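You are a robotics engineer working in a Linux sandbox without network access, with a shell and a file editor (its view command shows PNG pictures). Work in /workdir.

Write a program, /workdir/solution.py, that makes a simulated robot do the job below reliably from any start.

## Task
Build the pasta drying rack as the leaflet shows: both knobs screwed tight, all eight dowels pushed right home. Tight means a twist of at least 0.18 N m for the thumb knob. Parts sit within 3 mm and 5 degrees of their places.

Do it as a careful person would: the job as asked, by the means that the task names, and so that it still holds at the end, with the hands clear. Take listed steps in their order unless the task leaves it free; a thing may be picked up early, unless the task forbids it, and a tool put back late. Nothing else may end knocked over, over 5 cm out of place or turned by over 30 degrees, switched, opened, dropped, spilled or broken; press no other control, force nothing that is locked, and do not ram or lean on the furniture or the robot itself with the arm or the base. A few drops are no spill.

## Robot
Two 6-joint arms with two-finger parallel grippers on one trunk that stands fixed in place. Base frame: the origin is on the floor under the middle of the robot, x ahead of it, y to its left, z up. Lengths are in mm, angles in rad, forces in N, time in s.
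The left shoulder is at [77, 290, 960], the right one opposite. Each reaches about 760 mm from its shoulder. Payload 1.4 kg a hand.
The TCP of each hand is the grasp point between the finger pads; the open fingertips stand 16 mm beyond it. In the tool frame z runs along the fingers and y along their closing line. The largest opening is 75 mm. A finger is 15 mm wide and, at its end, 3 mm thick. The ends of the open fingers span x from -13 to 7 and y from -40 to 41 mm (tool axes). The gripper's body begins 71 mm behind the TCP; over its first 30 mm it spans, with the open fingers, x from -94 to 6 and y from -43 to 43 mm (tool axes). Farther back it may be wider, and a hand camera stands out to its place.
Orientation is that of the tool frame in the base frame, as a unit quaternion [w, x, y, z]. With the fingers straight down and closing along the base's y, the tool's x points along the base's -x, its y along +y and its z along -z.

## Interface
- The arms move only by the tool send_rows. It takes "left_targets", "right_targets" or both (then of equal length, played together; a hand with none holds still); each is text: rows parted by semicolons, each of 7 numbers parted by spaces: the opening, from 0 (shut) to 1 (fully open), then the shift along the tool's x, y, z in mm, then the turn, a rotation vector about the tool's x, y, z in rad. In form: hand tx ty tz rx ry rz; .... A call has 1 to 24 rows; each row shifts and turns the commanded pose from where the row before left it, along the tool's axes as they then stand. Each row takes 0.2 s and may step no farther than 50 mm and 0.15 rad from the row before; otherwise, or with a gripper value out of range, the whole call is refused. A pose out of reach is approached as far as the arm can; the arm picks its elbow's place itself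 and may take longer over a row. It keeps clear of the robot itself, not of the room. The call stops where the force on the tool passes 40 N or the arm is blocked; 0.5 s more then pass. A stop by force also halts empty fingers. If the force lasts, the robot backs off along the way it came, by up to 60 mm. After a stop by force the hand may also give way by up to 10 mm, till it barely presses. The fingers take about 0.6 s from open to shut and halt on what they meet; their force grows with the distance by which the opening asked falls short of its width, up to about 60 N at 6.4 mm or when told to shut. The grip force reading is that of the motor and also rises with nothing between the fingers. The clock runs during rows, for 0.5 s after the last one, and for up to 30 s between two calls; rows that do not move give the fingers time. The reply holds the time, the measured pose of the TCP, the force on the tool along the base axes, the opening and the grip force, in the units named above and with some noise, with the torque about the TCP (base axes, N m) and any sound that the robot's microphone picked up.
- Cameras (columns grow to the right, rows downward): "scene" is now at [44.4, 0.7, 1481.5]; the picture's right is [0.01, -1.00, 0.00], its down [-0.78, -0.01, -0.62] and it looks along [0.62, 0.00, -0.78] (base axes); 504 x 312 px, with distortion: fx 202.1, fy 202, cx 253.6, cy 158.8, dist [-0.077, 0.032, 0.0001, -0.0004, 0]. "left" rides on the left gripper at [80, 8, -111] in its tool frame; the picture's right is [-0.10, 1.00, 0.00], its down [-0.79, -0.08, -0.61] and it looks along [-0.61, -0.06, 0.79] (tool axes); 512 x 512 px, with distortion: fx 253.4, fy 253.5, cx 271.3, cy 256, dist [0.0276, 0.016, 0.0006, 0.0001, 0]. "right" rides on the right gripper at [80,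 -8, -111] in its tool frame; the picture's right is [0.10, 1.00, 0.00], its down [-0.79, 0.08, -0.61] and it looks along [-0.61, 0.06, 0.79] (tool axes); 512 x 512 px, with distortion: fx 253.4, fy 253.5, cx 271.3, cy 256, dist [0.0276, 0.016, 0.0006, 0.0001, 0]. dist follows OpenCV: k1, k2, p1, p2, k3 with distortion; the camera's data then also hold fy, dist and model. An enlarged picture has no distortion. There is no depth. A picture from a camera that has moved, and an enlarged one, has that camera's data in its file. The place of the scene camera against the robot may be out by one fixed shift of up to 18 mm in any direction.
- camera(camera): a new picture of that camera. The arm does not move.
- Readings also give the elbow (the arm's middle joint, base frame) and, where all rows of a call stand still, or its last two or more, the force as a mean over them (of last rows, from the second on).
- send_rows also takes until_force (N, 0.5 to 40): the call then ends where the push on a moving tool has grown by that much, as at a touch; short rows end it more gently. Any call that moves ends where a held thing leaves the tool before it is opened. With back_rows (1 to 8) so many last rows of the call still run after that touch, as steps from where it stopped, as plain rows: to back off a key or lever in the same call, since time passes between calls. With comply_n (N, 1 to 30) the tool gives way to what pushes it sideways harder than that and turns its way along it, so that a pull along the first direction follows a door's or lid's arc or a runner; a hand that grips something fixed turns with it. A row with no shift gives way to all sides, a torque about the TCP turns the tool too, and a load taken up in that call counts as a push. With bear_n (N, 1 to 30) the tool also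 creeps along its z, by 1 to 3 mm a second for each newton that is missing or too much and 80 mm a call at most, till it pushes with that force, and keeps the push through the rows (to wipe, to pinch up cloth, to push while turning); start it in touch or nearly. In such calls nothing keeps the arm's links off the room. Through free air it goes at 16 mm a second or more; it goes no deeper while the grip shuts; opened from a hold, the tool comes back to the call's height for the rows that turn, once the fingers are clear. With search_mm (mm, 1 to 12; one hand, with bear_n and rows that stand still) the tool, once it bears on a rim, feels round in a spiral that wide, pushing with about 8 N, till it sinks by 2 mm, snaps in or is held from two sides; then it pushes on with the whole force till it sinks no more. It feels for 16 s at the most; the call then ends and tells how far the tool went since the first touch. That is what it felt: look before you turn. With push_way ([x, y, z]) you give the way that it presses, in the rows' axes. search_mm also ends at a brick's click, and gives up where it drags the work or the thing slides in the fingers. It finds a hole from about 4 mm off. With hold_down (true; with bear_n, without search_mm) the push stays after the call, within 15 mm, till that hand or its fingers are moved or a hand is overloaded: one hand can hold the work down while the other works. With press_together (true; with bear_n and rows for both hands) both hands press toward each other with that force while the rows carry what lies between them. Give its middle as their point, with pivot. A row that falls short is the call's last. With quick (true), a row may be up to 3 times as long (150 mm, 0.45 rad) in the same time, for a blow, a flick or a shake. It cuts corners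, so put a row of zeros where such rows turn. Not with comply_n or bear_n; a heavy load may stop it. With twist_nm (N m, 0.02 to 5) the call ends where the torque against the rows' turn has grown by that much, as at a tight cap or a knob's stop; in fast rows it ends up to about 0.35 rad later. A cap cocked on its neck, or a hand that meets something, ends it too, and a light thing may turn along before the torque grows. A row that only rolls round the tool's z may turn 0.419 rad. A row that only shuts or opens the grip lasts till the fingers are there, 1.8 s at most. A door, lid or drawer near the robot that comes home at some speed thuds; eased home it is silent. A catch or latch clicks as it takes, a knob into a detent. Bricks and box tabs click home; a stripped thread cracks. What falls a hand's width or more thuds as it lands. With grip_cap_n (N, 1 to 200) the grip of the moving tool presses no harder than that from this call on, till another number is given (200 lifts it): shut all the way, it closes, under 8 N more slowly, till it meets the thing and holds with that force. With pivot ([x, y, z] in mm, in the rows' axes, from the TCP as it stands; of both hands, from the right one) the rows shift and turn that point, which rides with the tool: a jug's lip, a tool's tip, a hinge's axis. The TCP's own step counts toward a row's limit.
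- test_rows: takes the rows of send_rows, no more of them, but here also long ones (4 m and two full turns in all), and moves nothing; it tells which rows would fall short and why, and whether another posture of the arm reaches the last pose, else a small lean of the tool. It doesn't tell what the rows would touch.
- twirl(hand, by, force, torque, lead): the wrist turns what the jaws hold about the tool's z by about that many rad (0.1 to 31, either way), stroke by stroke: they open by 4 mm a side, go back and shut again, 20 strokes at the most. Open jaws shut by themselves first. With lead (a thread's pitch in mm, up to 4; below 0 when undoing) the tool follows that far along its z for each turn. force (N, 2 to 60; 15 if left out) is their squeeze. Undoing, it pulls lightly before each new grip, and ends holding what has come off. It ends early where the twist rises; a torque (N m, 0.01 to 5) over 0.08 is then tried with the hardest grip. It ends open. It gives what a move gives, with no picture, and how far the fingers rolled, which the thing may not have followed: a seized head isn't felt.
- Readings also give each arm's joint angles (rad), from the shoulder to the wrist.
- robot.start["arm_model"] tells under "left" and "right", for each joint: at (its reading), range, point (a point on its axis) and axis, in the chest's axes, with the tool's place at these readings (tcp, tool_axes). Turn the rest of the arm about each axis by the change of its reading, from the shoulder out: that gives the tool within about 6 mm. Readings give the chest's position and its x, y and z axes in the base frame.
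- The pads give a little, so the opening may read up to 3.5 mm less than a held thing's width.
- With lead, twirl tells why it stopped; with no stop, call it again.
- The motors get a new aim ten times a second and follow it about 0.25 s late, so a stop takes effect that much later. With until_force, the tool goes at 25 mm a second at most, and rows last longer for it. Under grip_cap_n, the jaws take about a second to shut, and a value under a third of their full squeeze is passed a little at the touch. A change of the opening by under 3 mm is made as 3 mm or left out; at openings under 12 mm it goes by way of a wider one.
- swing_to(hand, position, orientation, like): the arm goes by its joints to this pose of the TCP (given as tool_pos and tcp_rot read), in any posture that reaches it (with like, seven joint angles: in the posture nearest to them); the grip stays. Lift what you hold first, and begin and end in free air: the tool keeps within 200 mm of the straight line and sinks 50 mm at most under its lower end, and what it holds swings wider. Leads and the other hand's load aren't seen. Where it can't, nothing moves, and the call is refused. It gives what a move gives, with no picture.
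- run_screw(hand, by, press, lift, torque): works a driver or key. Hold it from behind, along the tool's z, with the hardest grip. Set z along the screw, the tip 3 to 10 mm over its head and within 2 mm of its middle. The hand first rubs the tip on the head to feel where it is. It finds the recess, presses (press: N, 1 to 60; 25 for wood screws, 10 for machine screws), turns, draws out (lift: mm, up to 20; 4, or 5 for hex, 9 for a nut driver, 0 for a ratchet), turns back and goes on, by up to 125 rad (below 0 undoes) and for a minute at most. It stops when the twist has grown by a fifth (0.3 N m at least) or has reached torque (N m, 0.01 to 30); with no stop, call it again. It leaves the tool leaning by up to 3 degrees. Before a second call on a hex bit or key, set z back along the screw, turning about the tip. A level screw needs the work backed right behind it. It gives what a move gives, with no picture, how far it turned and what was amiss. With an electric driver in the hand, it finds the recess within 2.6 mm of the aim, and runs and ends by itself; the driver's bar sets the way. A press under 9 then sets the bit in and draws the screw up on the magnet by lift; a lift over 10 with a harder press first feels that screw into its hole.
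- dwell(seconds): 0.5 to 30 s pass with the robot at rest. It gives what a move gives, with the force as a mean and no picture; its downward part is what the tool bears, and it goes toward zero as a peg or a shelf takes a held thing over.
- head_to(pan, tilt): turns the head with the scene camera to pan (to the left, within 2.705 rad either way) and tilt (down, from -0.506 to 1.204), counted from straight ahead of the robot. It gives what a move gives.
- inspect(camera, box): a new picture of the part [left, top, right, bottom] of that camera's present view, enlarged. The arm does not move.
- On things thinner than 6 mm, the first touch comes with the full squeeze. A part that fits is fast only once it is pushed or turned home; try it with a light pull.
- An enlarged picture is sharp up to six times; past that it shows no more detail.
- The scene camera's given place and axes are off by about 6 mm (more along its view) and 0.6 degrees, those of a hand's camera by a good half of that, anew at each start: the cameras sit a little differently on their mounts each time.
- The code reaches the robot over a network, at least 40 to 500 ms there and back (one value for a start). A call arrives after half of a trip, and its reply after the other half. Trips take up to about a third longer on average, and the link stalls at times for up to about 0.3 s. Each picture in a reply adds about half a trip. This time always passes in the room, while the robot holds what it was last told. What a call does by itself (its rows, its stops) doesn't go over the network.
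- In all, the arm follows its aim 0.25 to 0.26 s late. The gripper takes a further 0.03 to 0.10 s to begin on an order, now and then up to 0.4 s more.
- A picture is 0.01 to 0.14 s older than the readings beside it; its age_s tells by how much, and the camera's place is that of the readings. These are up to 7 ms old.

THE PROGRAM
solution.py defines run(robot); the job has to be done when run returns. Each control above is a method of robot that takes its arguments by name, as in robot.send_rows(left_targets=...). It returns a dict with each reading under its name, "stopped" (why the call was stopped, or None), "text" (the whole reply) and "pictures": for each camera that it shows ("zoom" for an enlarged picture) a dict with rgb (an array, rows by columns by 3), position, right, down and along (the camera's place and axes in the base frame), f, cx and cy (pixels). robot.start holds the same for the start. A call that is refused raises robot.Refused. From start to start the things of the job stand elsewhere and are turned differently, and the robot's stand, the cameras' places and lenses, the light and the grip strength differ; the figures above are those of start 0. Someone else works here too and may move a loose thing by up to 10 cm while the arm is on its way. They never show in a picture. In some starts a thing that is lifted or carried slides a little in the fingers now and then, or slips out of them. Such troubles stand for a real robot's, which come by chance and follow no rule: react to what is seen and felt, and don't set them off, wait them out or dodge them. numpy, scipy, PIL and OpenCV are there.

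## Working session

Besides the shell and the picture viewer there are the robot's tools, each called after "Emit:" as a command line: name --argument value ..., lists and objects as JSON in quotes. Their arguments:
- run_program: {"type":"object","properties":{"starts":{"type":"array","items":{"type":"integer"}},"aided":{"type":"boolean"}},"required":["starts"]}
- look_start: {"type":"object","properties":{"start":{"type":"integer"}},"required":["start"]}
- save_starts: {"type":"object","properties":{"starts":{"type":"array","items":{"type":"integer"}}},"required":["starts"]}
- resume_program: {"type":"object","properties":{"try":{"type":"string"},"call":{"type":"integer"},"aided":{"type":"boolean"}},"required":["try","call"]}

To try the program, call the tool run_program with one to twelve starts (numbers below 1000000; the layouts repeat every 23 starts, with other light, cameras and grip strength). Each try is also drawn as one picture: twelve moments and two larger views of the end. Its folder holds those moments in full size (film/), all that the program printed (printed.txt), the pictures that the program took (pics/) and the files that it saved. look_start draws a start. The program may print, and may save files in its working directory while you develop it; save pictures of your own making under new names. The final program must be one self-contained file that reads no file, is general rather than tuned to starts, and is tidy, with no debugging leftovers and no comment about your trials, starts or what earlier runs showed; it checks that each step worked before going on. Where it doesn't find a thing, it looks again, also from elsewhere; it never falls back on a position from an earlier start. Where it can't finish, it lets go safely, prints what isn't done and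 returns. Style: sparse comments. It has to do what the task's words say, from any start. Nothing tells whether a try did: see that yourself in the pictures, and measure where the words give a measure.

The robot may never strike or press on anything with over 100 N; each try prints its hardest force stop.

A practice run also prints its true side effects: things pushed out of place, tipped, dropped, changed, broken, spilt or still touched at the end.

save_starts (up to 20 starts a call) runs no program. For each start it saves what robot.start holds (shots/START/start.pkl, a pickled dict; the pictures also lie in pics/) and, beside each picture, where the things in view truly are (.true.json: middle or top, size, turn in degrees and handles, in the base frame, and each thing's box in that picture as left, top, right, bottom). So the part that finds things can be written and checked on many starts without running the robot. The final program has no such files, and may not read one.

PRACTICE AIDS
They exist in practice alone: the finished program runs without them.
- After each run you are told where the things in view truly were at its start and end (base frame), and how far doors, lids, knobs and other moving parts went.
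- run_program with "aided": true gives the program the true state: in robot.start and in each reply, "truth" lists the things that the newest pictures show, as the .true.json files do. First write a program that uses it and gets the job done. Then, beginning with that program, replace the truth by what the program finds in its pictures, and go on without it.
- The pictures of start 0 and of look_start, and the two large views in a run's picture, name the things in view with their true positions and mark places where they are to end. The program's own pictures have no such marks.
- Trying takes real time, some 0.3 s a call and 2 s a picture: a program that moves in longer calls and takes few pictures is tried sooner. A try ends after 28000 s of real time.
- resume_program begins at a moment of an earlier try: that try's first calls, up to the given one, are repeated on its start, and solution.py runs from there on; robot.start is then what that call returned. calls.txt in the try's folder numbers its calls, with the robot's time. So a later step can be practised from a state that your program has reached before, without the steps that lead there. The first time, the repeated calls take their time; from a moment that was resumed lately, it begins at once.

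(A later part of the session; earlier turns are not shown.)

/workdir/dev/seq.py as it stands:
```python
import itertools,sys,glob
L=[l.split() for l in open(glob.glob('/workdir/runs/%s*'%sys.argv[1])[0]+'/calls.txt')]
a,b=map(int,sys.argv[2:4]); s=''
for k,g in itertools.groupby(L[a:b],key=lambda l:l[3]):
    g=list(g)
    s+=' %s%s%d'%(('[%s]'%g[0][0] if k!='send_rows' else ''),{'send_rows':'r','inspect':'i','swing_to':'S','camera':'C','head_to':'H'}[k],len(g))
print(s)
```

```bash
cd /workdir; for s in 544 545 546 547 549 550 552 554 555; do echo "== $s"; python3 dev/seq.py 082_start$s 0 2000; done
```

```text
== 544
 r1 [2]S2 r1 [5]S2 [7]H1 [8]C1 [9]i26 r1 [36]C1 r1 [38]C1 r1 [40]C1 r1 [42]C1 r1 [44]C1 r1 [46]S1 r1 [48]C1 r1 [50]C1 r1 [52]C1 r1 [54]C1 r1 [56]C1 r1 [58]S1 [59]i20 r1 [80]i2 r8 [90]i7 r9 [106]i4 r10 [120]i4 r7 [131]i4 r1 [136]S1 r1 [138]i1 r1 [140]i1 r1 [142]i1 r1 [144]i1 r1 [146]i3 r2 [151]i3 r4 [158]i3 r2 [163]i2 r1 [166]i2 r6 [174]i7 r9 [190]i4 r12 [206]i4 r8 [218]i4 r1 [223]S1 r1 [225]i1 r1 [227]i1 r1 [229]i1 r1 [231]i1 r1 [233]i3 r2 [238]i3 r2 [243]i2 r1 [246]i2 r7 [255]S1 r2 [258]i9 r1 [268]i6 r6 [280]i6 r10 [296]i6 r12 [314]i6 r2 [322]i3 r1 [326]S1 r1 [328]i2 r9 [339]i7 r1 [347]i4 r9 [360]i4 r8 [372]i4 r3 [379]i3 r8 [390]i4 r13 [407]i4 r6 [417]i3 r4 [424]S1 r1 [426]i1 r2 [429]i1 r6 [436]i1 r6 [443]i1 r6 [450]i1 r5 [456]i1 r4 [461]i1 r4 [466]i1 r4 [471]i1 r4 [476]i1 r4 [481]i1 r2 [484]i1 r2 [487]i1 r2 [490]i1 r2 [493]i1 r2 [496]i1 r2 [499]i1 r13 [513]i1 r13 [527]i1 r13 [541]i2 r8 [551]i7 r1 [559]i4 r7 [570]i4 r12 [586]i4 r4 [594]i3 r4 [601]S1 r1 [603]i1 r2 [606]i1 r4 [611]i1 r4 [616]i1 r4 [621]i1 r4 [626]i1 r4 [631]i1 r4 [636]i1 r4 [641]i1 r2 [644]i1 r2 [647]i1 r2 [650]i1 r2 [653]i1 r16 [670]i1 r16 [687]i1 r12 [700]i2 r6 [708]i5 r7 [720]i3 r12 [735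]i3 r17 [755]i3 r8 [766]i3 r2 [771]i2 r1 [774]i2 r6 [782]i5 r7 [794]i3 r11 [808]i3 r8 [819]i3 r2 [824]i2 r1 [827]i2 r7 [836]i5 r8 [849]i3 r10 [862]i3 r7 [872]i3 r2 [877]i2 r1 [880]i2 r5 [887]i5 r7 [899]i3 r11 [913]i3 r8 [924]i3 r2 [929]i2 r1 [932]i2 r5 [939]S1 r1 [941]i5 r8 [954]i3 r12 [969]i3 r17 [989]i3 r8 [1000]i3 r2 [1005]i2 r2 [1009]i2 r7 [1018]i5 r8 [1031]i3 r9 [1043]i3 r16 [1062]i3 r8 [1073]i3 r2 [1078]i2 r2 [1082]i2 r6 [1090]i5 r7 [1102]i3 r12 [1117]i3 r7 [1127]i3 r2 [1132]i2 r1 [1135]i2 r6 [1143]i5 r8 [1156]i3 r9 [1168]i3 r7 [1178]i3 r2 [1183]i2 r1 [1186]S1 [1187]i3 r1 [1191]i2 r2 [1195]i1 r4 [1200]i2 r3 [1205]i1 r4 [1210]i2 r4 [1216]i1 r4 [1221]i2 r2 [1225]i1 r4 [1230]i2 r4 [1236]i1 r4 [1241]S1 r1 [1243]S1 [1244]i3
== 545
 r1 [2]S2 r1 [5]S2 [7]H1 [8]C1 [9]i26 r1 [36]C1 r1 [38]C1 r1 [40]C1 r1 [42]C1 r1 [44]C1 r1 [46]S1 r1 [48]C1 r1 [50]C1 r1 [52]C1 r1 [54]C1 r1 [56]C1 r1 [58]S1 [59]i20 r1 [80]i2 r7 [89]i7 r9 [105]i4 r11 [120]i4 r7 [131]i4 r1 [136]S1 r1 [138]i1 r1 [140]i1 r1 [142]i1 r1 [144]i3 r2 [149]i3 r4 [156]i3 r2 [161]i2 r1 [164]i2 r7 [173]i7 r1 [181]i4 r8 [193]i4 r13 [210]i4 r7 [221]i4 r1 [226]S1 r1 [228]i1 r1 [230]i3 r4 [237]i3 r2 [242]i2 r1 [245]i2 r5 [252]S1 r2 [255]i9 r1 [265]i6 r8 [279]i6 r8 [293]i6 r14 [313]i6 r4 [323]i6 r2 [331]i3 r1 [335]S1 r1 [337]i2 r6 [345]i7 r1 [353]i4 r6 [363]i4 r13 [380]i4 r8 [392]i4 r10 [406]i4 r5 [415]i3 r4 [422]S1 r1 [424]i1 r2 [427]i1 r6 [434]i1 r8 [443]i1 r7 [451]i1 r10 [462]i1 r7 [470]i1 r5 [476]S1 [477]i17 r1 [495]i1 r2 [498]i1 r6 [505]i1 r6 [512]i1 r5 [518]i1 r5 [524]i1 r6 [531]i1 r7 [539]i1 r2 [542]i1 r3 [546]i1 r3 [550]i1 r6 [557]i1 r3 [561]i1 r4 [566]i1 r14 [581]i1 r14 [596]i1 r15 [612]i1 r10 [623]i2 r8 [633]i7 r1 [641]i4 r7 [652]i4 r12 [668]i4 r6 [678]i3 r4 [685]S1 r1 [687]i1 r2 [690]i1 r5 [696]i1 r4 [701]i1 r4 [706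]i1 r4 [711]i1 r4 [716]i1 r4 [721]i1 r4 [726]i1 r2 [729]i1 r2 [732]i1 r2 [735]i1 r2 [738]i1 r16 [755]i1 r17 [773]i1 r12 [786]i2 r5 [793]S1 r1 [795]i5 r8 [808]i3 r11 [822]i3 r18 [843]i3 r8 [854]i3 r2 [859]i2 r1 [862]i2 r5 [869]i5 r7 [881]i3 r12 [896]i3 r17 [916]i3 r17 [936]i3 r17 [956]i3 r7 [966]i3 r2 [971]i2 r1 [974]i2 r7 [983]i5 r7 [995]i3 r12 [1010]i3 r16 [1029]i3 r8 [1040]i3 r4 [1047]i3 r2 [1052]i2 r2 [1056]i2 r6 [1064]i5 r7 [1076]i3 r12 [1091]i3 r17 [1111]i3 r17 [1131]i3 r16 [1150]i3 r8 [1161]i3 r2 [1166]i2 r1 [1169]i2 r7 [1178]S1 r2 [1181]i5 r8 [1194]i3 r12 [1209]i3 r18 [1230]i3 r8 [1241]i3 r2 [1246]i2 r2 [1250]i2 r7 [1259]i5 r8 [1272]i3 r12 [1287]i3 r16 [1306]i3 r7 [1316]i3 r2 [1321]i2 r2 [1325]i2 r7 [1334]i5 r7 [1346]i3 r13 [1362]i3 r16 [1381]i3 r7 [1391]i3 r2 [1396]i2 r2 [1400]i2 r6 [1408]i5 r8 [1421]i3 r11 [1435]i3 r18 [1456]i3 r8 [1467]i3 r2 [1472]i2 r1 [1475]S1 [1476]i3 r1 [1480]i2 r2 [1484]i1 r4 [1489]i2 r4 [1495]i1 r4 [1500]i2 r2 [1504]i1 r4 [1509]i2 r3 [1514]i1 r4 [1519]i2 r5 [1526]i1 r4 [1531]S1 r1 [1533]S1 [1534]i3
== 546
 r1 [2]S2 r1 [5]S2 [7]H1 [8]C1 [9]i26 r1 [36]C1 r1 [38]C1 r1 [40]C1 r1 [42]C1 r1 [44]C1 r1 [46]S1 r1 [48]C1 r1 [50]C1 r1 [52]C1 r1 [54]C1 r1 [56]C1 r1 [58]S1 [59]i20 r1 [80]i2 r7 [89]i7 r8 [104]i4 r13 [121]i4 r7 [132]i4 r1 [137]S1 r1 [139]i1 r1 [141]i1 r1 [143]i1 r1 [145]i1 r1 [147]i1 r1 [149]i1 r1 [151]i3 r4 [158]i3 r2 [163]i2 r1 [166]i2 r6 [174]i7 r1 [182]i4 r8 [194]i4 r16 [214]i4 r21 [239]i4 r8 [251]i4 r2 [257]i3 r1 [261]i2 r7 [270]S1 r2 [273]i9 r7 [289]i6 r11 [306]i6 r14 [326]i6 r6 [338]i6 r6 [350]i6 r2 [358]i3 r1 [362]i2 r7 [371]i7 r1 [379]i4 r6 [389]i4 r14 [407]i4 r1 [412]i4 r10 [426]i4 r7 [437]i3 r4 [444]S1 r1 [446]i1 r2 [449]i1 r6 [456]i1 r6 [463]i1 r4 [468]i1 r4 [473]i1 r4 [478]i1 r4 [483]i1 r4 [488]i1 r4 [493]i1 r2 [496]i1 r2 [499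]i1 r2 [502]i1 r16 [519]i1 r16 [536]i1 r12 [549]i2 r5 [556]S1 r2 [559]i7 r1 [567]i4 r6 [577]i4 r14 [595]i4 r6 [605]i3 r4 [612]S1 r1 [614]i1 r1 [616]i1 r6 [623]i1 r4 [628]i1 r4 [633]i1 r4 [638]i1 r4 [643]i1 r4 [648]i1 r4 [653]i1 r2 [656]i1 r2 [659]i1 r2 [662]i1 r2 [665]i1 r17 [683]i1 r17 [701]i1 r13 [715]i2 r6 [723]i5 r7 [735]i3 r13 [751]i3 r18 [772]i3 r8 [783]i3 r2 [788]i2 r2 [792]i2 r7 [801]i5 r7 [813]i3 r13 [829]i3 r17 [849]i3 r8 [860]i3 r2 [865]i2 r2 [869]i2 r9 [880]i5 r7 [892]i3 r13 [908]i3 r7 [918]i3 r2 [923]i2 r2 [927]i2 r6 [935]i5 r8 [948]i3 r11 [962]i3 r18 [983]i3 r17 [1003]i3 r17 [1023]i3 r7 [1033]i3 r2 [1038]i2 r1 [1041]i2 r6 [1049]S1 r1 [1051]i5 r8 [1064]i3 r11 [1078]i3 r17 [1098]i3 r18 [1119]i3 r8 [1130]i3 r2 [1135]i2 r1 [1138]i2 r6 [1146]i5 r7 [1158]i3 r11 [1172]i3 r7 [1182]i3 r2 [1187]i2 r1 [1190]i2 r5 [1197]i5 r8 [1210]i3 r11 [1224]i3 r16 [1243]i3 r8 [1254]i3 r2 [1259]i2 r1 [1262]i2 r6 [1270]i5 r8 [1283]i3 r12 [1298]i3 r15 [1316]i3 r8 [1327]i3 r2 [1332]i2 r1 [1335]S1 [1336]i3 r1 [1340]i2 r3 [1345]i1 r4 [1350]i2 r2 [1354]i1 r4 [1359]i2 r4 [1365]i1 r4 [1370]i2 r4 [1376]i1 r4 [1381]i2 r2 [1385]i1 r4 [1390]S1 r1 [1392]S1 [1393]i3
== 547
 r1 [2]S2 r1 [5]S2 [7]H1 [8]C1 [9]i26 r1 [36]C1 r1 [38]C1 r1 [40]C1 r1 [42]C1 r1 [44]C1 r1 [46]S1 r1 [48]C1 r1 [50]C1 r1 [52]C1 r1 [54]C1 r1 [56]C1 r1 [58]S1 [59]i20 r1 [80]i2 r6 [88]i7 r8 [103]i4 r10 [117]i4 r8 [129]i4 r1 [134]S1 r1 [136]i1 r1 [138]i1 r1 [140]i1 r1 [142]i1 r1 [144]i1 r1 [146]i1 r1 [148]i1 r1 [150]i3 r2 [155]i3 r2 [160]i2 r1 [163]i2 r6 [171]i7 r1 [179]i4 r8 [191]i4 r12 [207]i4 r8 [219]i4 r1 [224]S1 r1 [226]i1 r1 [228]i1 r1 [230]i3 r2 [235]i3 r2 [240]i2 r1 [243]i2 r6 [251]S1 r2 [254]i9 r1 [264]i6 r6 [276]i6 r11 [293]i6 r14 [313]i6 r2 [321]i3 r1 [325]i2 r5 [332]S1 r2 [335]i7 r1 [343]i4 r8 [355]i4 r10 [369]i4 r7 [380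]i3 r4 [387]S1 r1 [389]i1 r2 [392]i1 r6 [399]i1 r6 [406]i1 r6 [413]i1 r6 [420]i1 r6 [427]i1 r5 [433]i1 r4 [438]i1 r2 [441]i1 r2 [444]i1 r2 [447]i1 r2 [450]i1 r2 [453]i1 r16 [470]i1 r19 [490]i2 r1 [493]S1 [494]i17 r1 [512]i2 r9 [523]i7 r1 [531]i4 r8 [543]i4 r10 [557]i4 r5 [566]i3 r4 [573]S1 r1 [575]i1 r2 [578]i1 r4 [583]i1 r4 [588]i1 r4 [593]i1 r4 [598]i1 r4 [603]i1 r4 [608]i1 r4 [613]i1 r2 [616]i1 r2 [619]i1 r2 [622]i1 r2 [625]i1 r16 [642]i1 r16 [659]i1 r12 [672]i2 r6 [680]i5 r8 [693]i3 r12 [708]i3 r17 [728]i3 r8 [739]i3 r2 [744]i2 r1 [747]i2 r6 [755]i5 r7 [767]i3 r13 [783]i3 r18 [804]i3 r7 [814]i3 r2 [819]i2 r1 [822]i2 r5 [829]i5 r7 [841]i3 r11 [855]i3 r8 [866]i3 r2 [871]i2 r1 [874]i2 r5 [881]i5 r8 [894]i3 r10 [907]i3 r8 [918]i3 r2 [923]i2 r1 [926]i2 r5 [933]S1 r2 [936]i5 r7 [948]i3 r13 [964]i3 r6 [973]i3 r2 [978]i2 r2 [982]i2 r6 [990]i5 r8 [1003]i3 r12 [1018]i3 r17 [1038]i3 r8 [1049]i3 r2 [1054]i2 r2 [1058]i2 r6 [1066]i5 r8 [1079]i3 r11 [1093]i3 r16 [1112]i3 r8 [1123]i3 r2 [1128]i2 r2 [1132]i2 r6 [1140]i5 r8 [1153]i3 r9 [1165]i3 r7 [1175]i3 r2 [1180]i2 r1 [1183]S1 [1184]i3 r1 [1188]i2 r2 [1192]i1 r4 [1197]i2 r2 [1201]i1 r4 [1206]S1 r1 [1208]S1 [1209]i3
== 549
 r1 [2]S2 r1 [5]S2 [7]H1 [8]C1 [9]i26 r1 [36]C1 r1 [38]C1 r1 [40]C1 r1 [42]C1 r1 [44]C1 r1 [46]S1 r1 [48]C1 r1 [50]C1 r1 [52]C1 r1 [54]C1 r1 [56]C1 r1 [58]S1 [59]i20 r1 [80]i2 r8 [90]i7 r7 [104]i4 r13 [121]i4 r8 [133]i4 r1 [138]S1 r1 [140]i1 r1 [142]i1 r1 [144]i1 r1 [146]i1 r1 [148]i1 r1 [150]i1 r1 [152]i1 r1 [154]i3 r2 [159]i3 r2 [164]i2 r1 [167]i2 r7 [176]i7 r1 [184]i4 r8 [196]i4 r11 [211]i4 r8 [223]i4 r2 [229]i3 r1 [233]i2 r7 [242]S1 r2 [245]i9 r1 [255]i6 r7 [268]i6 r9 [283]i6 r14 [303]i6 r2 [311]i3 r1 [315]S1 r1 [317]i2 r1 [320]S1 [321]i17 r1 [339]i2 r7 [348]i7 r1 [356]i4 r5 [365]i4 r14 [383]i4 r5 [392]i3 r4 [399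]S1 r1 [401]i1 r2 [404]i1 r6 [411]i1 r6 [418]i1 r6 [425]i1 r6 [432]i1 r6 [439]i1 r6 [446]i1 r4 [451]i1 r4 [456]i1 r4 [461]i1 r4 [466]i1 r4 [471]i1 r2 [474]i1 r2 [477]i1 r2 [480]i1 r2 [483]i1 r2 [486]i1 r12 [499]i1 r12 [512]i1 r13 [526]i1 r8 [535]i2 r6 [543]i7 r1 [551]i4 r7 [562]i4 r12 [578]i4 r5 [587]i3 r4 [594]S1 r1 [596]i1 r2 [599]i1 r5 [605]i1 r5 [611]i1 r4 [616]i1 r4 [621]i1 r4 [626]i1 r4 [631]i1 r4 [636]i1 r2 [639]i1 r2 [642]i1 r2 [645]i1 r2 [648]i1 r16 [665]i1 r16 [682]i1 r13 [696]i2 r6 [704]i5 r7 [716]i3 r12 [731]i3 r18 [752]i3 r8 [763]i3 r2 [768]i2 r1 [771]i2 r5 [778]i5 r7 [790]i3 r10 [803]i3 r8 [814]i3 r2 [819]i2 r1 [822]i2 r6 [830]i5 r7 [842]i3 r12 [857]i3 r7 [867]i3 r2 [872]i2 r1 [875]i2 r5 [882]i5 r7 [894]i3 r13 [910]i3 r17 [930]i3 r8 [941]i3 r2 [946]i2 r1 [949]i2 r5 [956]S1 r2 [959]i5 r7 [971]i3 r13 [987]i3 r17 [1007]i3 r7 [1017]i3 r2 [1022]i2 r2 [1026]i2 r6 [1034]i5 r7 [1046]i3 r11 [1060]i3 r7 [1070]i3 r2 [1075]i2 r2 [1079]i2 r7 [1088]i5 r8 [1101]i3 r10 [1114]i3 r16 [1133]i3 r7 [1143]i3 r2 [1148]i2 r2 [1152]i2 r6 [1160]i5 r7 [1172]i3 r12 [1187]i3 r19 [1209]i3 r16 [1228]i3 r7 [1238]i3 r2 [1243]i2 r1 [1246]S1 [1247]i3 r1 [1251]i2 r2 [1255]i1 r4 [1260]i2 r3 [1265]i1 r4 [1270]i2 r2 [1274]i1 r4 [1279]S1 r1 [1281]S1 [1282]i3 r1 [1286]i2 r3 [1291]i1 r4 [1296]S1 [1297]i3
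== 550
 r1 [2]S2 r1 [5]S2 [7]H1 [8]C1 [9]i26 r1 [36]C1 r1 [38]C1 r1 [40]C1 r1 [42]C1 r1 [44]C1 r1 [46]S1 r1 [48]C1 r1 [50]C1 r1 [52]C1 r1 [54]C1 r1 [56]C1 r1 [58]S1 [59]i20 r1 [80]i2 r8 [90]i7 r1 [98]i4 r9 [111]i4 r11 [126]i4 r8 [138]i4 r1 [143]S1 r1 [145]i1 r1 [147]i1 r1 [149]i1 r1 [151]i1 r1 [153]i3 r3 [159]i2 r1 [162]i2 r7 [171]i7 r8 [186]i4 r10 [200]i4 r8 [212]i4 r2 [218]i3 r1 [222]i2 r4 [228]i4 r5 [237]i4 r2 [243]i3 r1 [247]i2 r5 [254]S1 r2 [257]i9 r7 [273]i6 r9 [288]i6 r13 [307]i6 r2 [315]i3 r1 [319]i2 r1 [322]S1 r1 [324]S1 [325]i17 r1 [343]i2 r7 [352]i7 r1 [360]i4 r7 [371]i4 r12 [387]i4 r6 [397]i3 r4 [404]S1 r1 [406]i1 r2 [409]i1 r8 [418]i1 r8 [427]i1 r7 [435]i1 r7 [443]i1 r5 [449]S1 [450]i17 r1 [468]i1 r2 [471]i1 r8 [480]i1 r6 [487]i1 r10 [498]i1 r6 [505]i1 r6 [512]i1 r4 [517]i1 r5 [523]S1 [524]i17 r1 [542]i1 r1 [544]i1 r3 [548]i1 r3 [552]i1 r14 [567]i1 r14 [582]i1 r14 [597]i1 r13 [611]i2 r8 [621]i7 r1 [629]i4 r7 [640]i4 r12 [656]i4 r6 [666]i3 r4 [673]S1 r1 [675]i1 r2 [678]i1 r6 [685]i1 r6 [692]i1 r5 [698]i1 r5 [704]i1 r5 [710]i1 r4 [715]i1 r4 [720]i1 r2 [723]i1 r2 [726]i1 r2 [729]i1 r2 [732]i1 r17 [750]i1 r16 [767]i1 r14 [782]i2 r7 [791]i5 r7 [803]i3 r12 [818]i3 r17 [838]i3 r17 [858]i3 r8 [869]i3 r2 [874]i2 r1 [877]i2 r7 [886]i5 r8 [899]i3 r11 [913]i3 r16 [932]i3 r8 [943]i3 r2 [948]i2 r1 [951]i2 r8 [961]i5 r8 [974]i3 r10 [987]i3 r8 [998]i3 r2 [1003]i2 r2 [1007]i2 r6 [1015]i5 r8 [1028]i3 r10 [1041]i3 r8 [1052]i3 r2 [1057]i2 r1 [1060]i2 r6 [1068]S1 r1 [1070]i5 r8 [1083]i3 r12 [1098]i3 r18 [1119]i3 r7 [1129]i3 r2 [1134]i2 r1 [1137]i2 r5 [1144]i5 r7 [1156]i3 r13 [1172]i3 r16 [1191]i3 r8 [1202]i3 r2 [1207]i2 r2 [1211]i2 r8 [1221]i5 r8 [1234]i3 r12 [1249]i3 r17 [1269]i3 r7 [1279]i3 r2 [1284]i2 r1 [1287]i2 r6 [1295]i5 r8 [1308]i3 r12 [1323]i3 r16 [1342]i3 r8 [1353]i3 r2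 [1358]i2 r1 [1361]S1 [1362]i3 r1 [1366]i2 r3 [1371]i1 r4 [1376]i2 r2 [1380]i1 r4 [1385]i2 r3 [1390]i1 r4 [1395]i2 r3 [1400]i1 r4 [1405]S1 r1 [1407]S1 [1408]i3
== 552
 r1 [2]S2 r1 [5]S2 [7]H1 [8]C1 [9]i26 r1 [36]C1 r1 [38]C1 r1 [40]C1 r1 [42]C1 r1 [44]C1 r1 [46]S1 r1 [48]C1 r1 [50]C1 r1 [52]C1 r1 [54]C1 r1 [56]C1 r1 [58]S1 [59]i20 r1 [80]i2 r7 [89]i7 r1 [97]i4 r8 [109]i4 r12 [125]i4 r7 [136]i4 r2 [142]i3 r1 [146]i2 r6 [154]i7 r8 [169]i4 r11 [184]i4 r8 [196]i4 r2 [202]i3 r1 [206]i2 r6 [214]S1 r2 [217]i9 r1 [227]i6 r9 [242]i6 r7 [255]i6 r14 [275]i6 r2 [283]i3 r1 [287]S1 r1 [289]i2 r9 [300]i7 r1 [308]i4 r5 [317]i4 r14 [335]i4 r7 [346]i3 r4 [353]S1 r1 [355]i1 r2 [358]i1 r6 [365]i1 r6 [372]i1 r6 [379]i1 r5 [385]i1 r4 [390]i1 r4 [395]i1 r5 [401]i1 r4 [406]i1 r4 [411]i1 r4 [416]i1 r4 [421]i1 r4 [426]i1 r4 [431]i1 r2 [434]i1 r2 [437]i1 r2 [440]i1 r2 [443]i1 r2 [446]i1 r2 [449]i1 r2 [452]i1 r11 [464]i1 r11 [476]i1 r11 [488]i1 r16 [505]i2 r6 [513]i7 r1 [521]i4 r6 [531]i4 r14 [549]i4 r5 [558]i3 r4 [565]S1 r1 [567]i1 r2 [570]i1 r6 [577]i1 r5 [583]i1 r4 [588]i1 r4 [593]i1 r4 [598]i1 r4 [603]i1 r4 [608]i1 r2 [611]i1 r2 [614]i1 r2 [617]i1 r2 [620]i1 r16 [637]i1 r16 [654]i1 r10 [665]i2 r7 [674]i5 r7 [686]i3 r12 [701]i3 r17 [721]i3 r17 [741]i3 r16 [760]i3 r16 [779]i3 r8 [790]i3 r2 [795]i2 r1 [798]i2 r7 [807]i5 r7 [819]i3 r13 [835]i3 r16 [854]i3 r17 [874]i3 r9 [886]i3 r6 [895]i3 r2 [900]i2 r2 [904]i2 r9 [915]i5 r7 [927]i3 r13 [943]i3 r16 [962]i3 r8 [973]i3 r2 [978]i2 r2 [982]i2 r7 [991]i5 r7 [1003]i3 r13 [1019]i3 r16 [1038]i3 r8 [1049]i3 r2 [1054]i2 r1 [1057]i2 r5 [1064]S1 r1 [1066]i5 r8 [1079]i3 r12 [1094]i3 r17 [1114]i3 r16 [1133]i3 r17 [1153]i3 r17 [1173]i3 r17 [1193]i3 r8 [1204]i3 r2 [1209]i2 r1 [1212]i2 r6 [1220]i5 r8 [1233]i3 r11 [1247]i3 r17 [1267]i3 r10 [1280]i3 r2 [1285]i2 r1 [1288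]i2 r6 [1296]i5 r8 [1309]i3 r10 [1322]i3 r17 [1342]i3 r17 [1362]i3 r8 [1373]i3 r2 [1378]i2 r1 [1381]i2 r8 [1391]i5 r7 [1403]i3 r12 [1418]i3 r17 [1438]i3 r8 [1449]i3 r2 [1454]i2 r1 [1457]S1 [1458]i3 r1 [1462]i2 r3 [1467]i1 r4 [1472]i2 r3 [1477]i1 r4 [1482]i2 r2 [1486]i1 r4 [1491]i2 r4 [1497]i1 r4 [1502]S1 r1 [1504]S1 [1505]i3 r1 [1509]i2 r5 [1516]i3 r2 [1521]i3 r4 [1528]i3 r2 [1533]i2 r1 [1536]i2 r2 [1540]i1 r4 [1545]S1 [1546]i3 r1 [1550]i2 r3 [1555]i1 r4 [1560]S1 [1561]i3
== 554
 r1 [2]S2 r1 [5]S2 [7]H1 [8]C1 [9]i26 r1 [36]C1 r1 [38]C1 r1 [40]C1 r1 [42]C1 r1 [44]C1 r1 [46]S1 r1 [48]C1 r1 [50]C1 r1 [52]C1 r1 [54]C1 r1 [56]C1 r1 [58]S1 [59]i20 r1 [80]i2 r7 [89]i7 r8 [104]i4 r17 [125]i4 r27 [156]i4 r7 [167]i4 r1 [172]S1 r1 [174]i1 r1 [176]i1 r1 [178]i1 r1 [180]i1 r1 [182]i1 r1 [184]i1 r1 [186]i3 r4 [193]i3 r2 [198]i2 r1 [201]i2 r7 [210]i7 r1 [218]i4 r9 [231]i4 r11 [246]i4 r7 [257]i4 r1 [262]S1 r1 [264]i1 r1 [266]i1 r1 [268]i1 r1 [270]i1 r1 [272]i1 r1 [274]i3 r4 [281]i3 r2 [286]i2 r2 [290]S1 r1 [292]i2 r8 [302]i9 r1 [312]i6 r7 [325]i6 r10 [341]i6 r14 [361]i6 r6 [373]i6 r2 [381]i3 r2 [386]i2 r8 [396]i7 r1 [404]i4 r6 [414]i4 r13 [431]i4 r7 [442]i3 r4 [449]S1 r1 [451]i1 r2 [454]i1 r6 [461]i1 r6 [468]i1 r5 [474]i1 r5 [480]i1 r4 [485]i1 r4 [490]i1 r4 [495]i1 r2 [498]i1 r2 [501]i1 r2 [504]i1 r2 [507]i1 r16 [524]i1 r16 [541]i1 r13 [555]i2 r7 [564]S1 r2 [567]i7 r1 [575]i4 r7 [586]i4 r11 [601]i4 r6 [611]i3 r4 [618]S1 r1 [620]i1 r1 [622]i1 r5 [628]i1 r4 [633]i1 r4 [638]i1 r4 [643]i1 r4 [648]i1 r4 [653]i1 r4 [658]i1 r2 [661]i1 r2 [664]i1 r2 [667]i1 r2 [670]i1 r16 [687]i1 r17 [705]i1 r11 [717]i2 r7 [726]i5 r8 [739]i3 r11 [753]i3 r18 [774]i3 r8 [785]i3 r2 [790]i2 r2 [794]i2 r6 [802]i5 r8 [815]i3 r12 [830]i3 r18 [851]i3 r8 [862]i3 r2 [867]i2 r2 [871]i2 r7 [880]i5 r7 [892]i3 r13 [908]i3 r17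 [928]i3 r16 [947]i3 r17 [967]i3 r8 [978]i3 r2 [983]i2 r2 [987]i2 r7 [996]i5 r8 [1009]i3 r12 [1024]i3 r17 [1044]i3 r8 [1055]i3 r2 [1060]i2 r1 [1063]i2 r6 [1071]S1 r1 [1073]i5 r7 [1085]i3 r11 [1099]i3 r7 [1109]i3 r2 [1114]i2 r1 [1117]i2 r6 [1125]i5 r8 [1138]i3 r12 [1153]i3 r17 [1173]i3 r7 [1183]i3 r2 [1188]i2 r1 [1191]i2 r6 [1199]i5 r8 [1212]i3 r11 [1226]i3 r16 [1245]i3 r7 [1255]i3 r2 [1260]i2 r1 [1263]i2 r6 [1271]i5 r7 [1283]i3 r11 [1297]i3 r7 [1307]i3 r2 [1312]i2 r1 [1315]S1 [1316]i3 r1 [1320]i2 r2 [1324]i1 r4 [1329]i2 r3 [1334]i1 r4 [1339]i2 r5 [1346]i1 r4 [1351]S1 r1 [1353]S1 [1354]i3
== 555
 r1 [2]S2 r1 [5]S2 [7]H1 [8]C1 [9]i34 r1 [44]C1 r1 [46]C1 r1 [48]C1 r1 [50]C1 r1 [52]C1 r1 [54]S1 r1 [56]C1 r1 [58]C1 r1 [60]C1 r1 [62]C1 r1 [64]C1 r1 [66]S1 [67]i20 r1 [88]i2 r9 [99]i7 r1 [107]i4 r9 [120]i4 r10 [134]i4 r7 [145]i4 r1 [150]S1 r1 [152]i1 r1 [154]i1 r1 [156]i1 r1 [158]i1 r1 [160]i1 r1 [162]i3 r4 [169]i3 r2 [174]i2 r1 [177]i2 r6 [185]i7 r8 [200]i4 r14 [218]i4 r8 [230]i4 r6 [240]i4 r2 [246]i3 r1 [250]i2 r6 [258]S1 r2 [261]i7 r8 [276]i5 r15 [296]i5 r22 [323]i5 r13 [341]i5 r2 [348]i3 r1 [352]S1 r1 [354]i2 r7 [363]i7 r1 [371]i4 r7 [382]i4 r12 [398]i4 r6 [408]i3 r4 [415]S1 r1 [417]i1 r3 [421]i1 r6 [428]i1 r4 [433]i1 r6 [440]i1 r4 [445]i1 r4 [450]i1 r5 [456]i1 r7 [464]i1 r4 [469]i1 r3 [473]i1 r3 [477]i1 r3 [481]i1 r17 [499]i1 r17 [517]i1 r11 [529]i2 r5 [536]i2 r1 [539]S1 r2 [542]i3 r6 [551]S1 r2 [554]i7 r1 [562]i4 r6 [572]i4 r14 [590]i4 r6 [600]i3 r4 [607]S1 r1 [609]i1 r1 [611]i1 r5 [617]i1 r4 [622]i1 r4 [627]i1 r4 [632]i1 r4 [637]i1 r4 [642]i1 r4 [647]i1 r2 [650]i1 r2 [653]i1 r2 [656]i1 r2 [659]i1 r16 [676]i1 r18 [695]i1 r13 [709]i2 r5 [716]S1 r2 [719]i5 r8 [732]i3 r11 [746]i3 r16 [765]i3 r16 [784]i3 r17 [804]i3 r8 [815]i3 r2 [820]i2 r1 [823]i2 r5 [830]i5 r8 [843]i3 r12 [858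]i3 r17 [878]i3 r8 [889]i3 r2 [894]i2 r2 [898]i2 r6 [906]i5 r8 [919]i3 r12 [934]i3 r17 [954]i3 r7 [964]i3 r2 [969]i2 r2 [973]i2 r6 [981]i5 r7 [993]i3 r14 [1010]i3 r16 [1029]i3 r8 [1040]i3 r2 [1045]i2 r1 [1048]i2 r5 [1055]S1 r1 [1057]i5 r8 [1070]i3 r12 [1085]i3 r17 [1105]i3 r16 [1124]i3 r8 [1135]i3 r2 [1140]i2 r2 [1144]i2 r6 [1152]i5 r7 [1164]i3 r13 [1180]i3 r16 [1199]i3 r8 [1210]i3 r2 [1215]i2 r1 [1218]i2 r5 [1225]i5 r7 [1237]i3 r13 [1253]i3 r17 [1273]i3 r8 [1284]i3 r2 [1289]i2 r1 [1292]i2 r6 [1300]i5 r7 [1312]i3 r11 [1326]i3 r7 [1336]i3 r2 [1341]i2 r1 [1344]S1 [1345]i3 r1 [1349]i2 r1 [1352]i1 r4 [1357]i2 r2 [1361]i1 r4 [1366]i2 r2 [1370]i1 r4 [1375]i2 r2 [1379]i1 r4 [1384]i2 r3 [1389]i1 r4 [1394]S1 r1 [1396]S1 [1397]i3
```

```bash
cd /workdir; ls runs/082_start545 runs/082_start545/film; head -5 runs/082_start545/calls.txt; grep -n "^def \|^class \|^    def " solution.py
```

```text
runs/082_start545:
calls.txt
film
film.png
pics
printed.txt
solution.py

runs/082_start545/film:
00_0s.png
01_53s.png
02_108s.png
03_176s.png
04_272s.png
05_418s.png
06_674s.png
07_834s.png
08_1029s.png
09_1264s.png
10_1554s.png
11_1898s.png
1 2.9 s send_rows
2 3.8 s swing_to
3 4.8 s swing_to
4 7.8 s send_rows
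5 8.7 s swing_to
17:def unit(v):
22:def skew(v):
26:def rot(v):
30:def rotvec(R):
38:def from_quaternion(q):
44:def orthonormal(M):
49:def pose(R=None, p=(0, 0, 0)):
57:def shift(*p):
61:def flat(p, yaw=0.0):
65:def turned(axis, degrees):
69:def turn_about(point, w):
74:def inv(X):
78:def apply(X, P):
82:def adjoint(X):
90:def gap(A, B):
95:def between(A, B, t):
100:def heading(X):
104:def wrap(angle, period):
108:def tool_axes(yaw, pitch, roll=0.0):
113:def corners(lo, hi):
117:def planes_of(points):
121:def box_planes(lo, hi):
125:def behind(P, eye, planes, grow):
135:def box_distance(P, X, lo, hi):
155:class Edges:
158:    def __init__(self, eye, step, shade):
161:    def add(self, P, along, inward, doubt):
166:    def points(self, a, b):
170:    def line(self, a, b, inward, doubt=0.1):
174:    def box(self, lo, hi, round_r=0.0, keep=lambda axis, middle: True, doubt=0.1):
196:    def ring(self, centre, normal, radius, hole=False, doubt=0.1, far_side=False):
212:    def rod(self, a, b, radius, doubt=0.1):
224:class Shape:
238:    def __init__(self):
243:    def outline(self, e):
246:    def centre_line(self, near):
250:    def across(self, way):
254:    def settled(self, out):
258:    def balls(self):
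269:def prism(axis, start, end, radius):
277:class Board(Shape):
282:    def outline(self, e):
289:class Foot(Shape):
294:    def outline(self, e):
307:class Beam(Shape):
317:    def across(self, way):
320:    def outline(self, e):
329:class Post(Shape):
340:    def centre_line(self, near):
343:    def outline(self, e):
349:class Dowel(Shape):
359:    def settled(self, out):
362:    def outline(self, e):
370:class Knob(Shape):
377:    def centre_line(self, near):
380:    def outline(self, e):
388:class Fingers(Shape):
393:    def outline(self, e):
400:class Holder(Shape):
404:class Rest(Shape):
411:def soft(x):
415:def hues(rgb, cast=(0.0, 0.0)):
420:def likeness(rgb, colour, cast):
436:def colour_cast(rgb):
449:def camera_pose(picture):
453:class View:
454:    def __init__(self, picture, camera):
464:    def project(self, P):
475:    def shows(self, P, border=4):
479:    def on_level(self, uv, z):
486:    def sample(self, uv):
490:    def profiles(self, uv, normal, reach, colour):
515:class Filter:
518:    def __init__(self):
521:    def add(self, owner, sigmas):
528:    def correct(self, delta):
533:    def snapshot(self):
536:    def restore(self, snapshot):
542:    def root(self):
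547:    def measure(self, H, residual, sigma):
555:def spread(shifts, degrees):
559:class Body:
562:    def __init__(self, filt, parent, local, sigmas, shape=None, name=""):
567:    def correct(self, d):
570:    def pose(self):
573:    def point(self, *p):
576:    def jacobian(self):
581:    def carried_by(self, other):
584:    def is_known(self):
587:    def relabel(self, symmetry):
594:    def attach(self, parent):
601:    def place(self, parent, local, sigmas):
608:    def loosen(self, sigmas, frame=None):
613:    def pin(self, point, way, level, sigma):
620:    def rows_against(self, other, point):
645:def hand_balls(width):
650:class Arm:
654:    def __init__(self, filt, start, side):
675:    def stand(self):
679:    def frames(self, Q):
691:    def fk(self, q):
694:    def as_read(self, q):
698:    def motors_for(self, read_pose):
701:    def joints(self, q):
705:    def measure_links(self):
720:    def ik(self, X):
744:    def torques(self, q, force, point):
748:    def error_terms(self, q, load=0.0):
757:    def errors(self, q, load=0.0):
760:    def load(self):
765:    def lag(self):
768:    def read(self, reply):
773:    def read_camera(self, picture):
777:    def moved_to(self, q, read_pose):
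784:    def wander(self, keep, scale=1.0):
792:    def correct(self, d):
795:    def state(self):
804:    def pose(self):
807:    def true_q(self):
810:    def jacobian(self):
816:    def solids(self):
828:    def unfolded(self, centres, radii):
835:    def balls(self, Q, width, load=None):
847:def borne_out(samples, miss):
851:def agreement(report):
857:class World:
860:    def __init__(self, start):
867:    def add(self, name, shape, parent, local, sigmas):
871:    def read(self, reply):
875:    def occluders(self, camera, without=None):
884:    def hidden(self, eye, P, occluders):
891:    def samples(self, view, bodies):
925:    def responses(self, view, bodies, s, reach):
932:    def search(self, views, bodies, root):
968:    def matches(self, view, bodies, reach):
981:    def solve(self, views, bodies):
1006:    def fit(self, views, bodies=None, least=0.45):
1022:    def support(self, views, body, way, unseen=0.0):
1029:    def fit_best(self, views, bodies, changes, edge=3.0, lead=0.02, judge=None):
1042:    def fit_along(self, views, body, reach):
1058:def patch(xs, ys, z):
1062:def slab_pattern(length, width, z, clear=5.0):
1069:def disc(radius, z, count=12):
1082:class Survey:
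1088:    def __init__(self, world, views, earlier):
1093:    def unexplained(self, view, colour):
1108:    def change(self, view, earlier, P):
1114:    def layer(self, colour, z):
1129:    def mean(self, colour, points, yaw=0.0):
1136:    def at(self, colour, points, X):
1140:    def search(self, colour, inside, sides, yaws=(0.0,), count=1, apart=25.0, bonus=0.0):
1156:def find_board(view):
1180:class Trouble(Exception):
1184:class NoWay(Trouble):
1188:class Moved(Trouble):
1192:class Missing(Trouble):
1196:class Room:
1199:    def __init__(self, world, arm, ignore=(), width=None, keep_off=(), alone=False):
1219:    def clearance(self, Q):
1236:    def route(self, start, goal, rng, wanted=22.0):
1281:class Driver:
1284:    def __init__(self, robot):
1290:    def board(self):
1293:    def call(self, name, **arguments):
1303:    def other(self, arm):
1306:    def room(self, arm, **options):
1309:    def force(self, arm):
1312:    def play(self, arm, aims):
1331:    def mind_grips(self):
1338:    def slipped(self, arm, body):
1342:    def lose(self, body):
1346:    def resync(self, arm):
1356:    def effort(self, arm, q, pushes=()):
1362:    def offset(self, arm, q, pushes=()):
1366:    def aim_for(self, arm, X, pushes=()):
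1371:    def steps(self, A, B, pace, turn=0.13):
1376:    def line(self, arm, X, pace=25.0):
1379:    def nudge(self, arm, d, w=(0, 0, 0), pace=10.0):
1385:    def settle(self, arm, X, within=0.7, point=(0, 0, 0), tries=4):
1397:    def travel(self, arm, X, opening=None, ignore=(), pace=42.0):
1422:    def grip(self, arm, width, then=()):
1426:    def view(self, camera, points=None, border=25.0):
1455:class Scene(Driver):
1458:    def __init__(self, robot):
1462:    def whim(self, count=None):
1466:    def cameras(self):
1469:    def parts(self):
1472:    def rack(self):
1475:    def frame(self):
1478:    def wobble(self, body, scale):
1481:    def seat(self, body, parent, out=0.0):
1486:    def reseat(self):
1492:    def find_rack(self, views, without=None, scales=(1, 10)):
1502:    def park(self, arm):
1509:    def park_both(self):
1517:    def overview(self):
1523:    def find_work_board(self):
1543:    def list_parts(self):
1553:    def inside(self, X):
1559:    def raised(self, X, up):
1564:    def by_foot(self, X, within):
1567:    def ground(self, X, length):
1577:    def lying(self, X, length, *poses):
1586:    def rods(self, survey, pattern, count, apart):
1590:    def rod_guesses(self, X, length, *poses):
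1593:    def beam_guesses(self, X):
1597:    def knob_guesses(self, X):
1609:    def sightings(self, name, survey, count):
1634:    def close_views(self, X, shape, views):
1638:    def try_sighting(self, body, views, guesses, stand, least):
1659:    def search_for(self, missing, views):
1673:    def not_there(self, body):
1677:    def take_stock(self, needed):
1709:    def vantage(self, arm, points, azimuth, elevation, distance=260.0, roll=0.0, keep_off=()):
1733:    def pictures(self, points, cameras=None, border=25.0):
1741:    def calibrate(self, arm):
1764:def corner_at(R, point):
1769:def ease(margin):
1773:def any_grips(shape):
1782:class Handler(Scene):
1788:    def holder(self, bodies):
1791:    def deliveries(self, arm, body, grips, goals):
1805:    def pickings(self, bodies, grips, goals=()):
1820:    def plan(self, bodies, grips, goals):
1833:    def supposing(self, body, parent, local):
1845:    def free_place(self, arm, grips=None, goals=None):
1874:    def meeting(self, giver, grips, goals=()):
1901:    def way_on(self, arm, grips, goals):
1909:    def fetch(self, bodies, grips, goals):
1926:    def regrip(self, arm, grips, goals):
1937:    def lay_down(self, arm, X=None):
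1952:    def put_away(self, arm):
1965:    def pass_on(self, giver, X, symmetry, grip):
1976:    def find_held(self, arm, views=None, slides=(CREEPS, SLID, SLID * 3), reach=36):
1996:    def go(self, arm, X, opening=None):
2007:    def draw_near(self, body, arm, grip):
2012:    def take(self, arm, body, grip, lift=LIFT):
2035:    def reach_in(self, arm, X):
2040:    def close_on(self, arm, body, grip):
2056:    def stand_off(self, arm, X, opening=None):
2066:    def draw_back(self, arm, opening):
2071:    def hand_for(self, arm, body, X):
2079:class Feed:
2085:    def __init__(self, job, arm, base, seat, ways=()):
2091:    def goal(self):
2094:    def way(self):
2097:    def mouths(self):
2100:    def miss(self):
2104:    def distance(self):
2107:    def aside(self):
2110:    def doubt(self):
2115:    def hand(self, out, side=0.0):
2120:    def aim(self, out, force=0.0, side=0.0):
2123:    def move(self, out, force=0.0, pace=10.0):
2127:    def watch(self, azimuth, elevation, distance):
2133:    def pictures(self, wide):
2142:    def bottom_out(self):
2150:    def look(self, wide=False):
2169:    def is_in(self, leeway=0.0):
2177:    def arrive(self, *wishes):
2190:    def approach(self, until, step, gain, lag=9.0):
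2199:    def line_up(self, anew=False):
2206:    def wiggle(self, force, radius):
2214:    def feel_in(self, drags):
2231:    def enter(self, drags=7):
2253:    def press_home(self):
2268:    def back_out(self):
2277:    def holds_fast(self):
2315:class Builder(Handler):
2318:    def __init__(self, robot):
2324:    def bring(self, bodies, grips, base, seats, ways=()):
2356:    def leave(self, feed):
2366:    def let_go(self, feed):
2370:    def slipped(self, arm, body):
2388:    def standing_out(self, body, views=None):
2408:    def push_again(self, body):
2425:    def confirm(self, body):
2448:    def look_over(self):
2467:    def straighten(self, body):
2493:    def better_place(self, arm, seat):
2512:    def slide_foot(self, feed):
2538:    def set_post(self):
2550:    def set_beam(self):
2557:    def start_knob(self, post):
2582:    def knob_hand(self, knob, yaw, pitch):
2585:    def widest_swing(self, knob):
2604:    def look_at_knob(self, arm, knob):
2623:    def twist(self, arm, X):
2627:    def screw_down(self, knob):
2660:    def feel_for_stop(self, arm, knob, hand, first, last, twists):
2677:    def set_knob(self, post):
2682:    def dowel_seat(self, x, side, roll=0):
2685:    def set_dowel(self, x, side):
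2706:class Job(Builder):
2707:    def prepare(self):
2716:    def to_do(self):
2730:    def free_hands(self):
2737:    def recover(self, afresh):
2746:    def build(self):
2763:    def report(self):
2769:    def stand_down(self):
2779:def run(robot):
```

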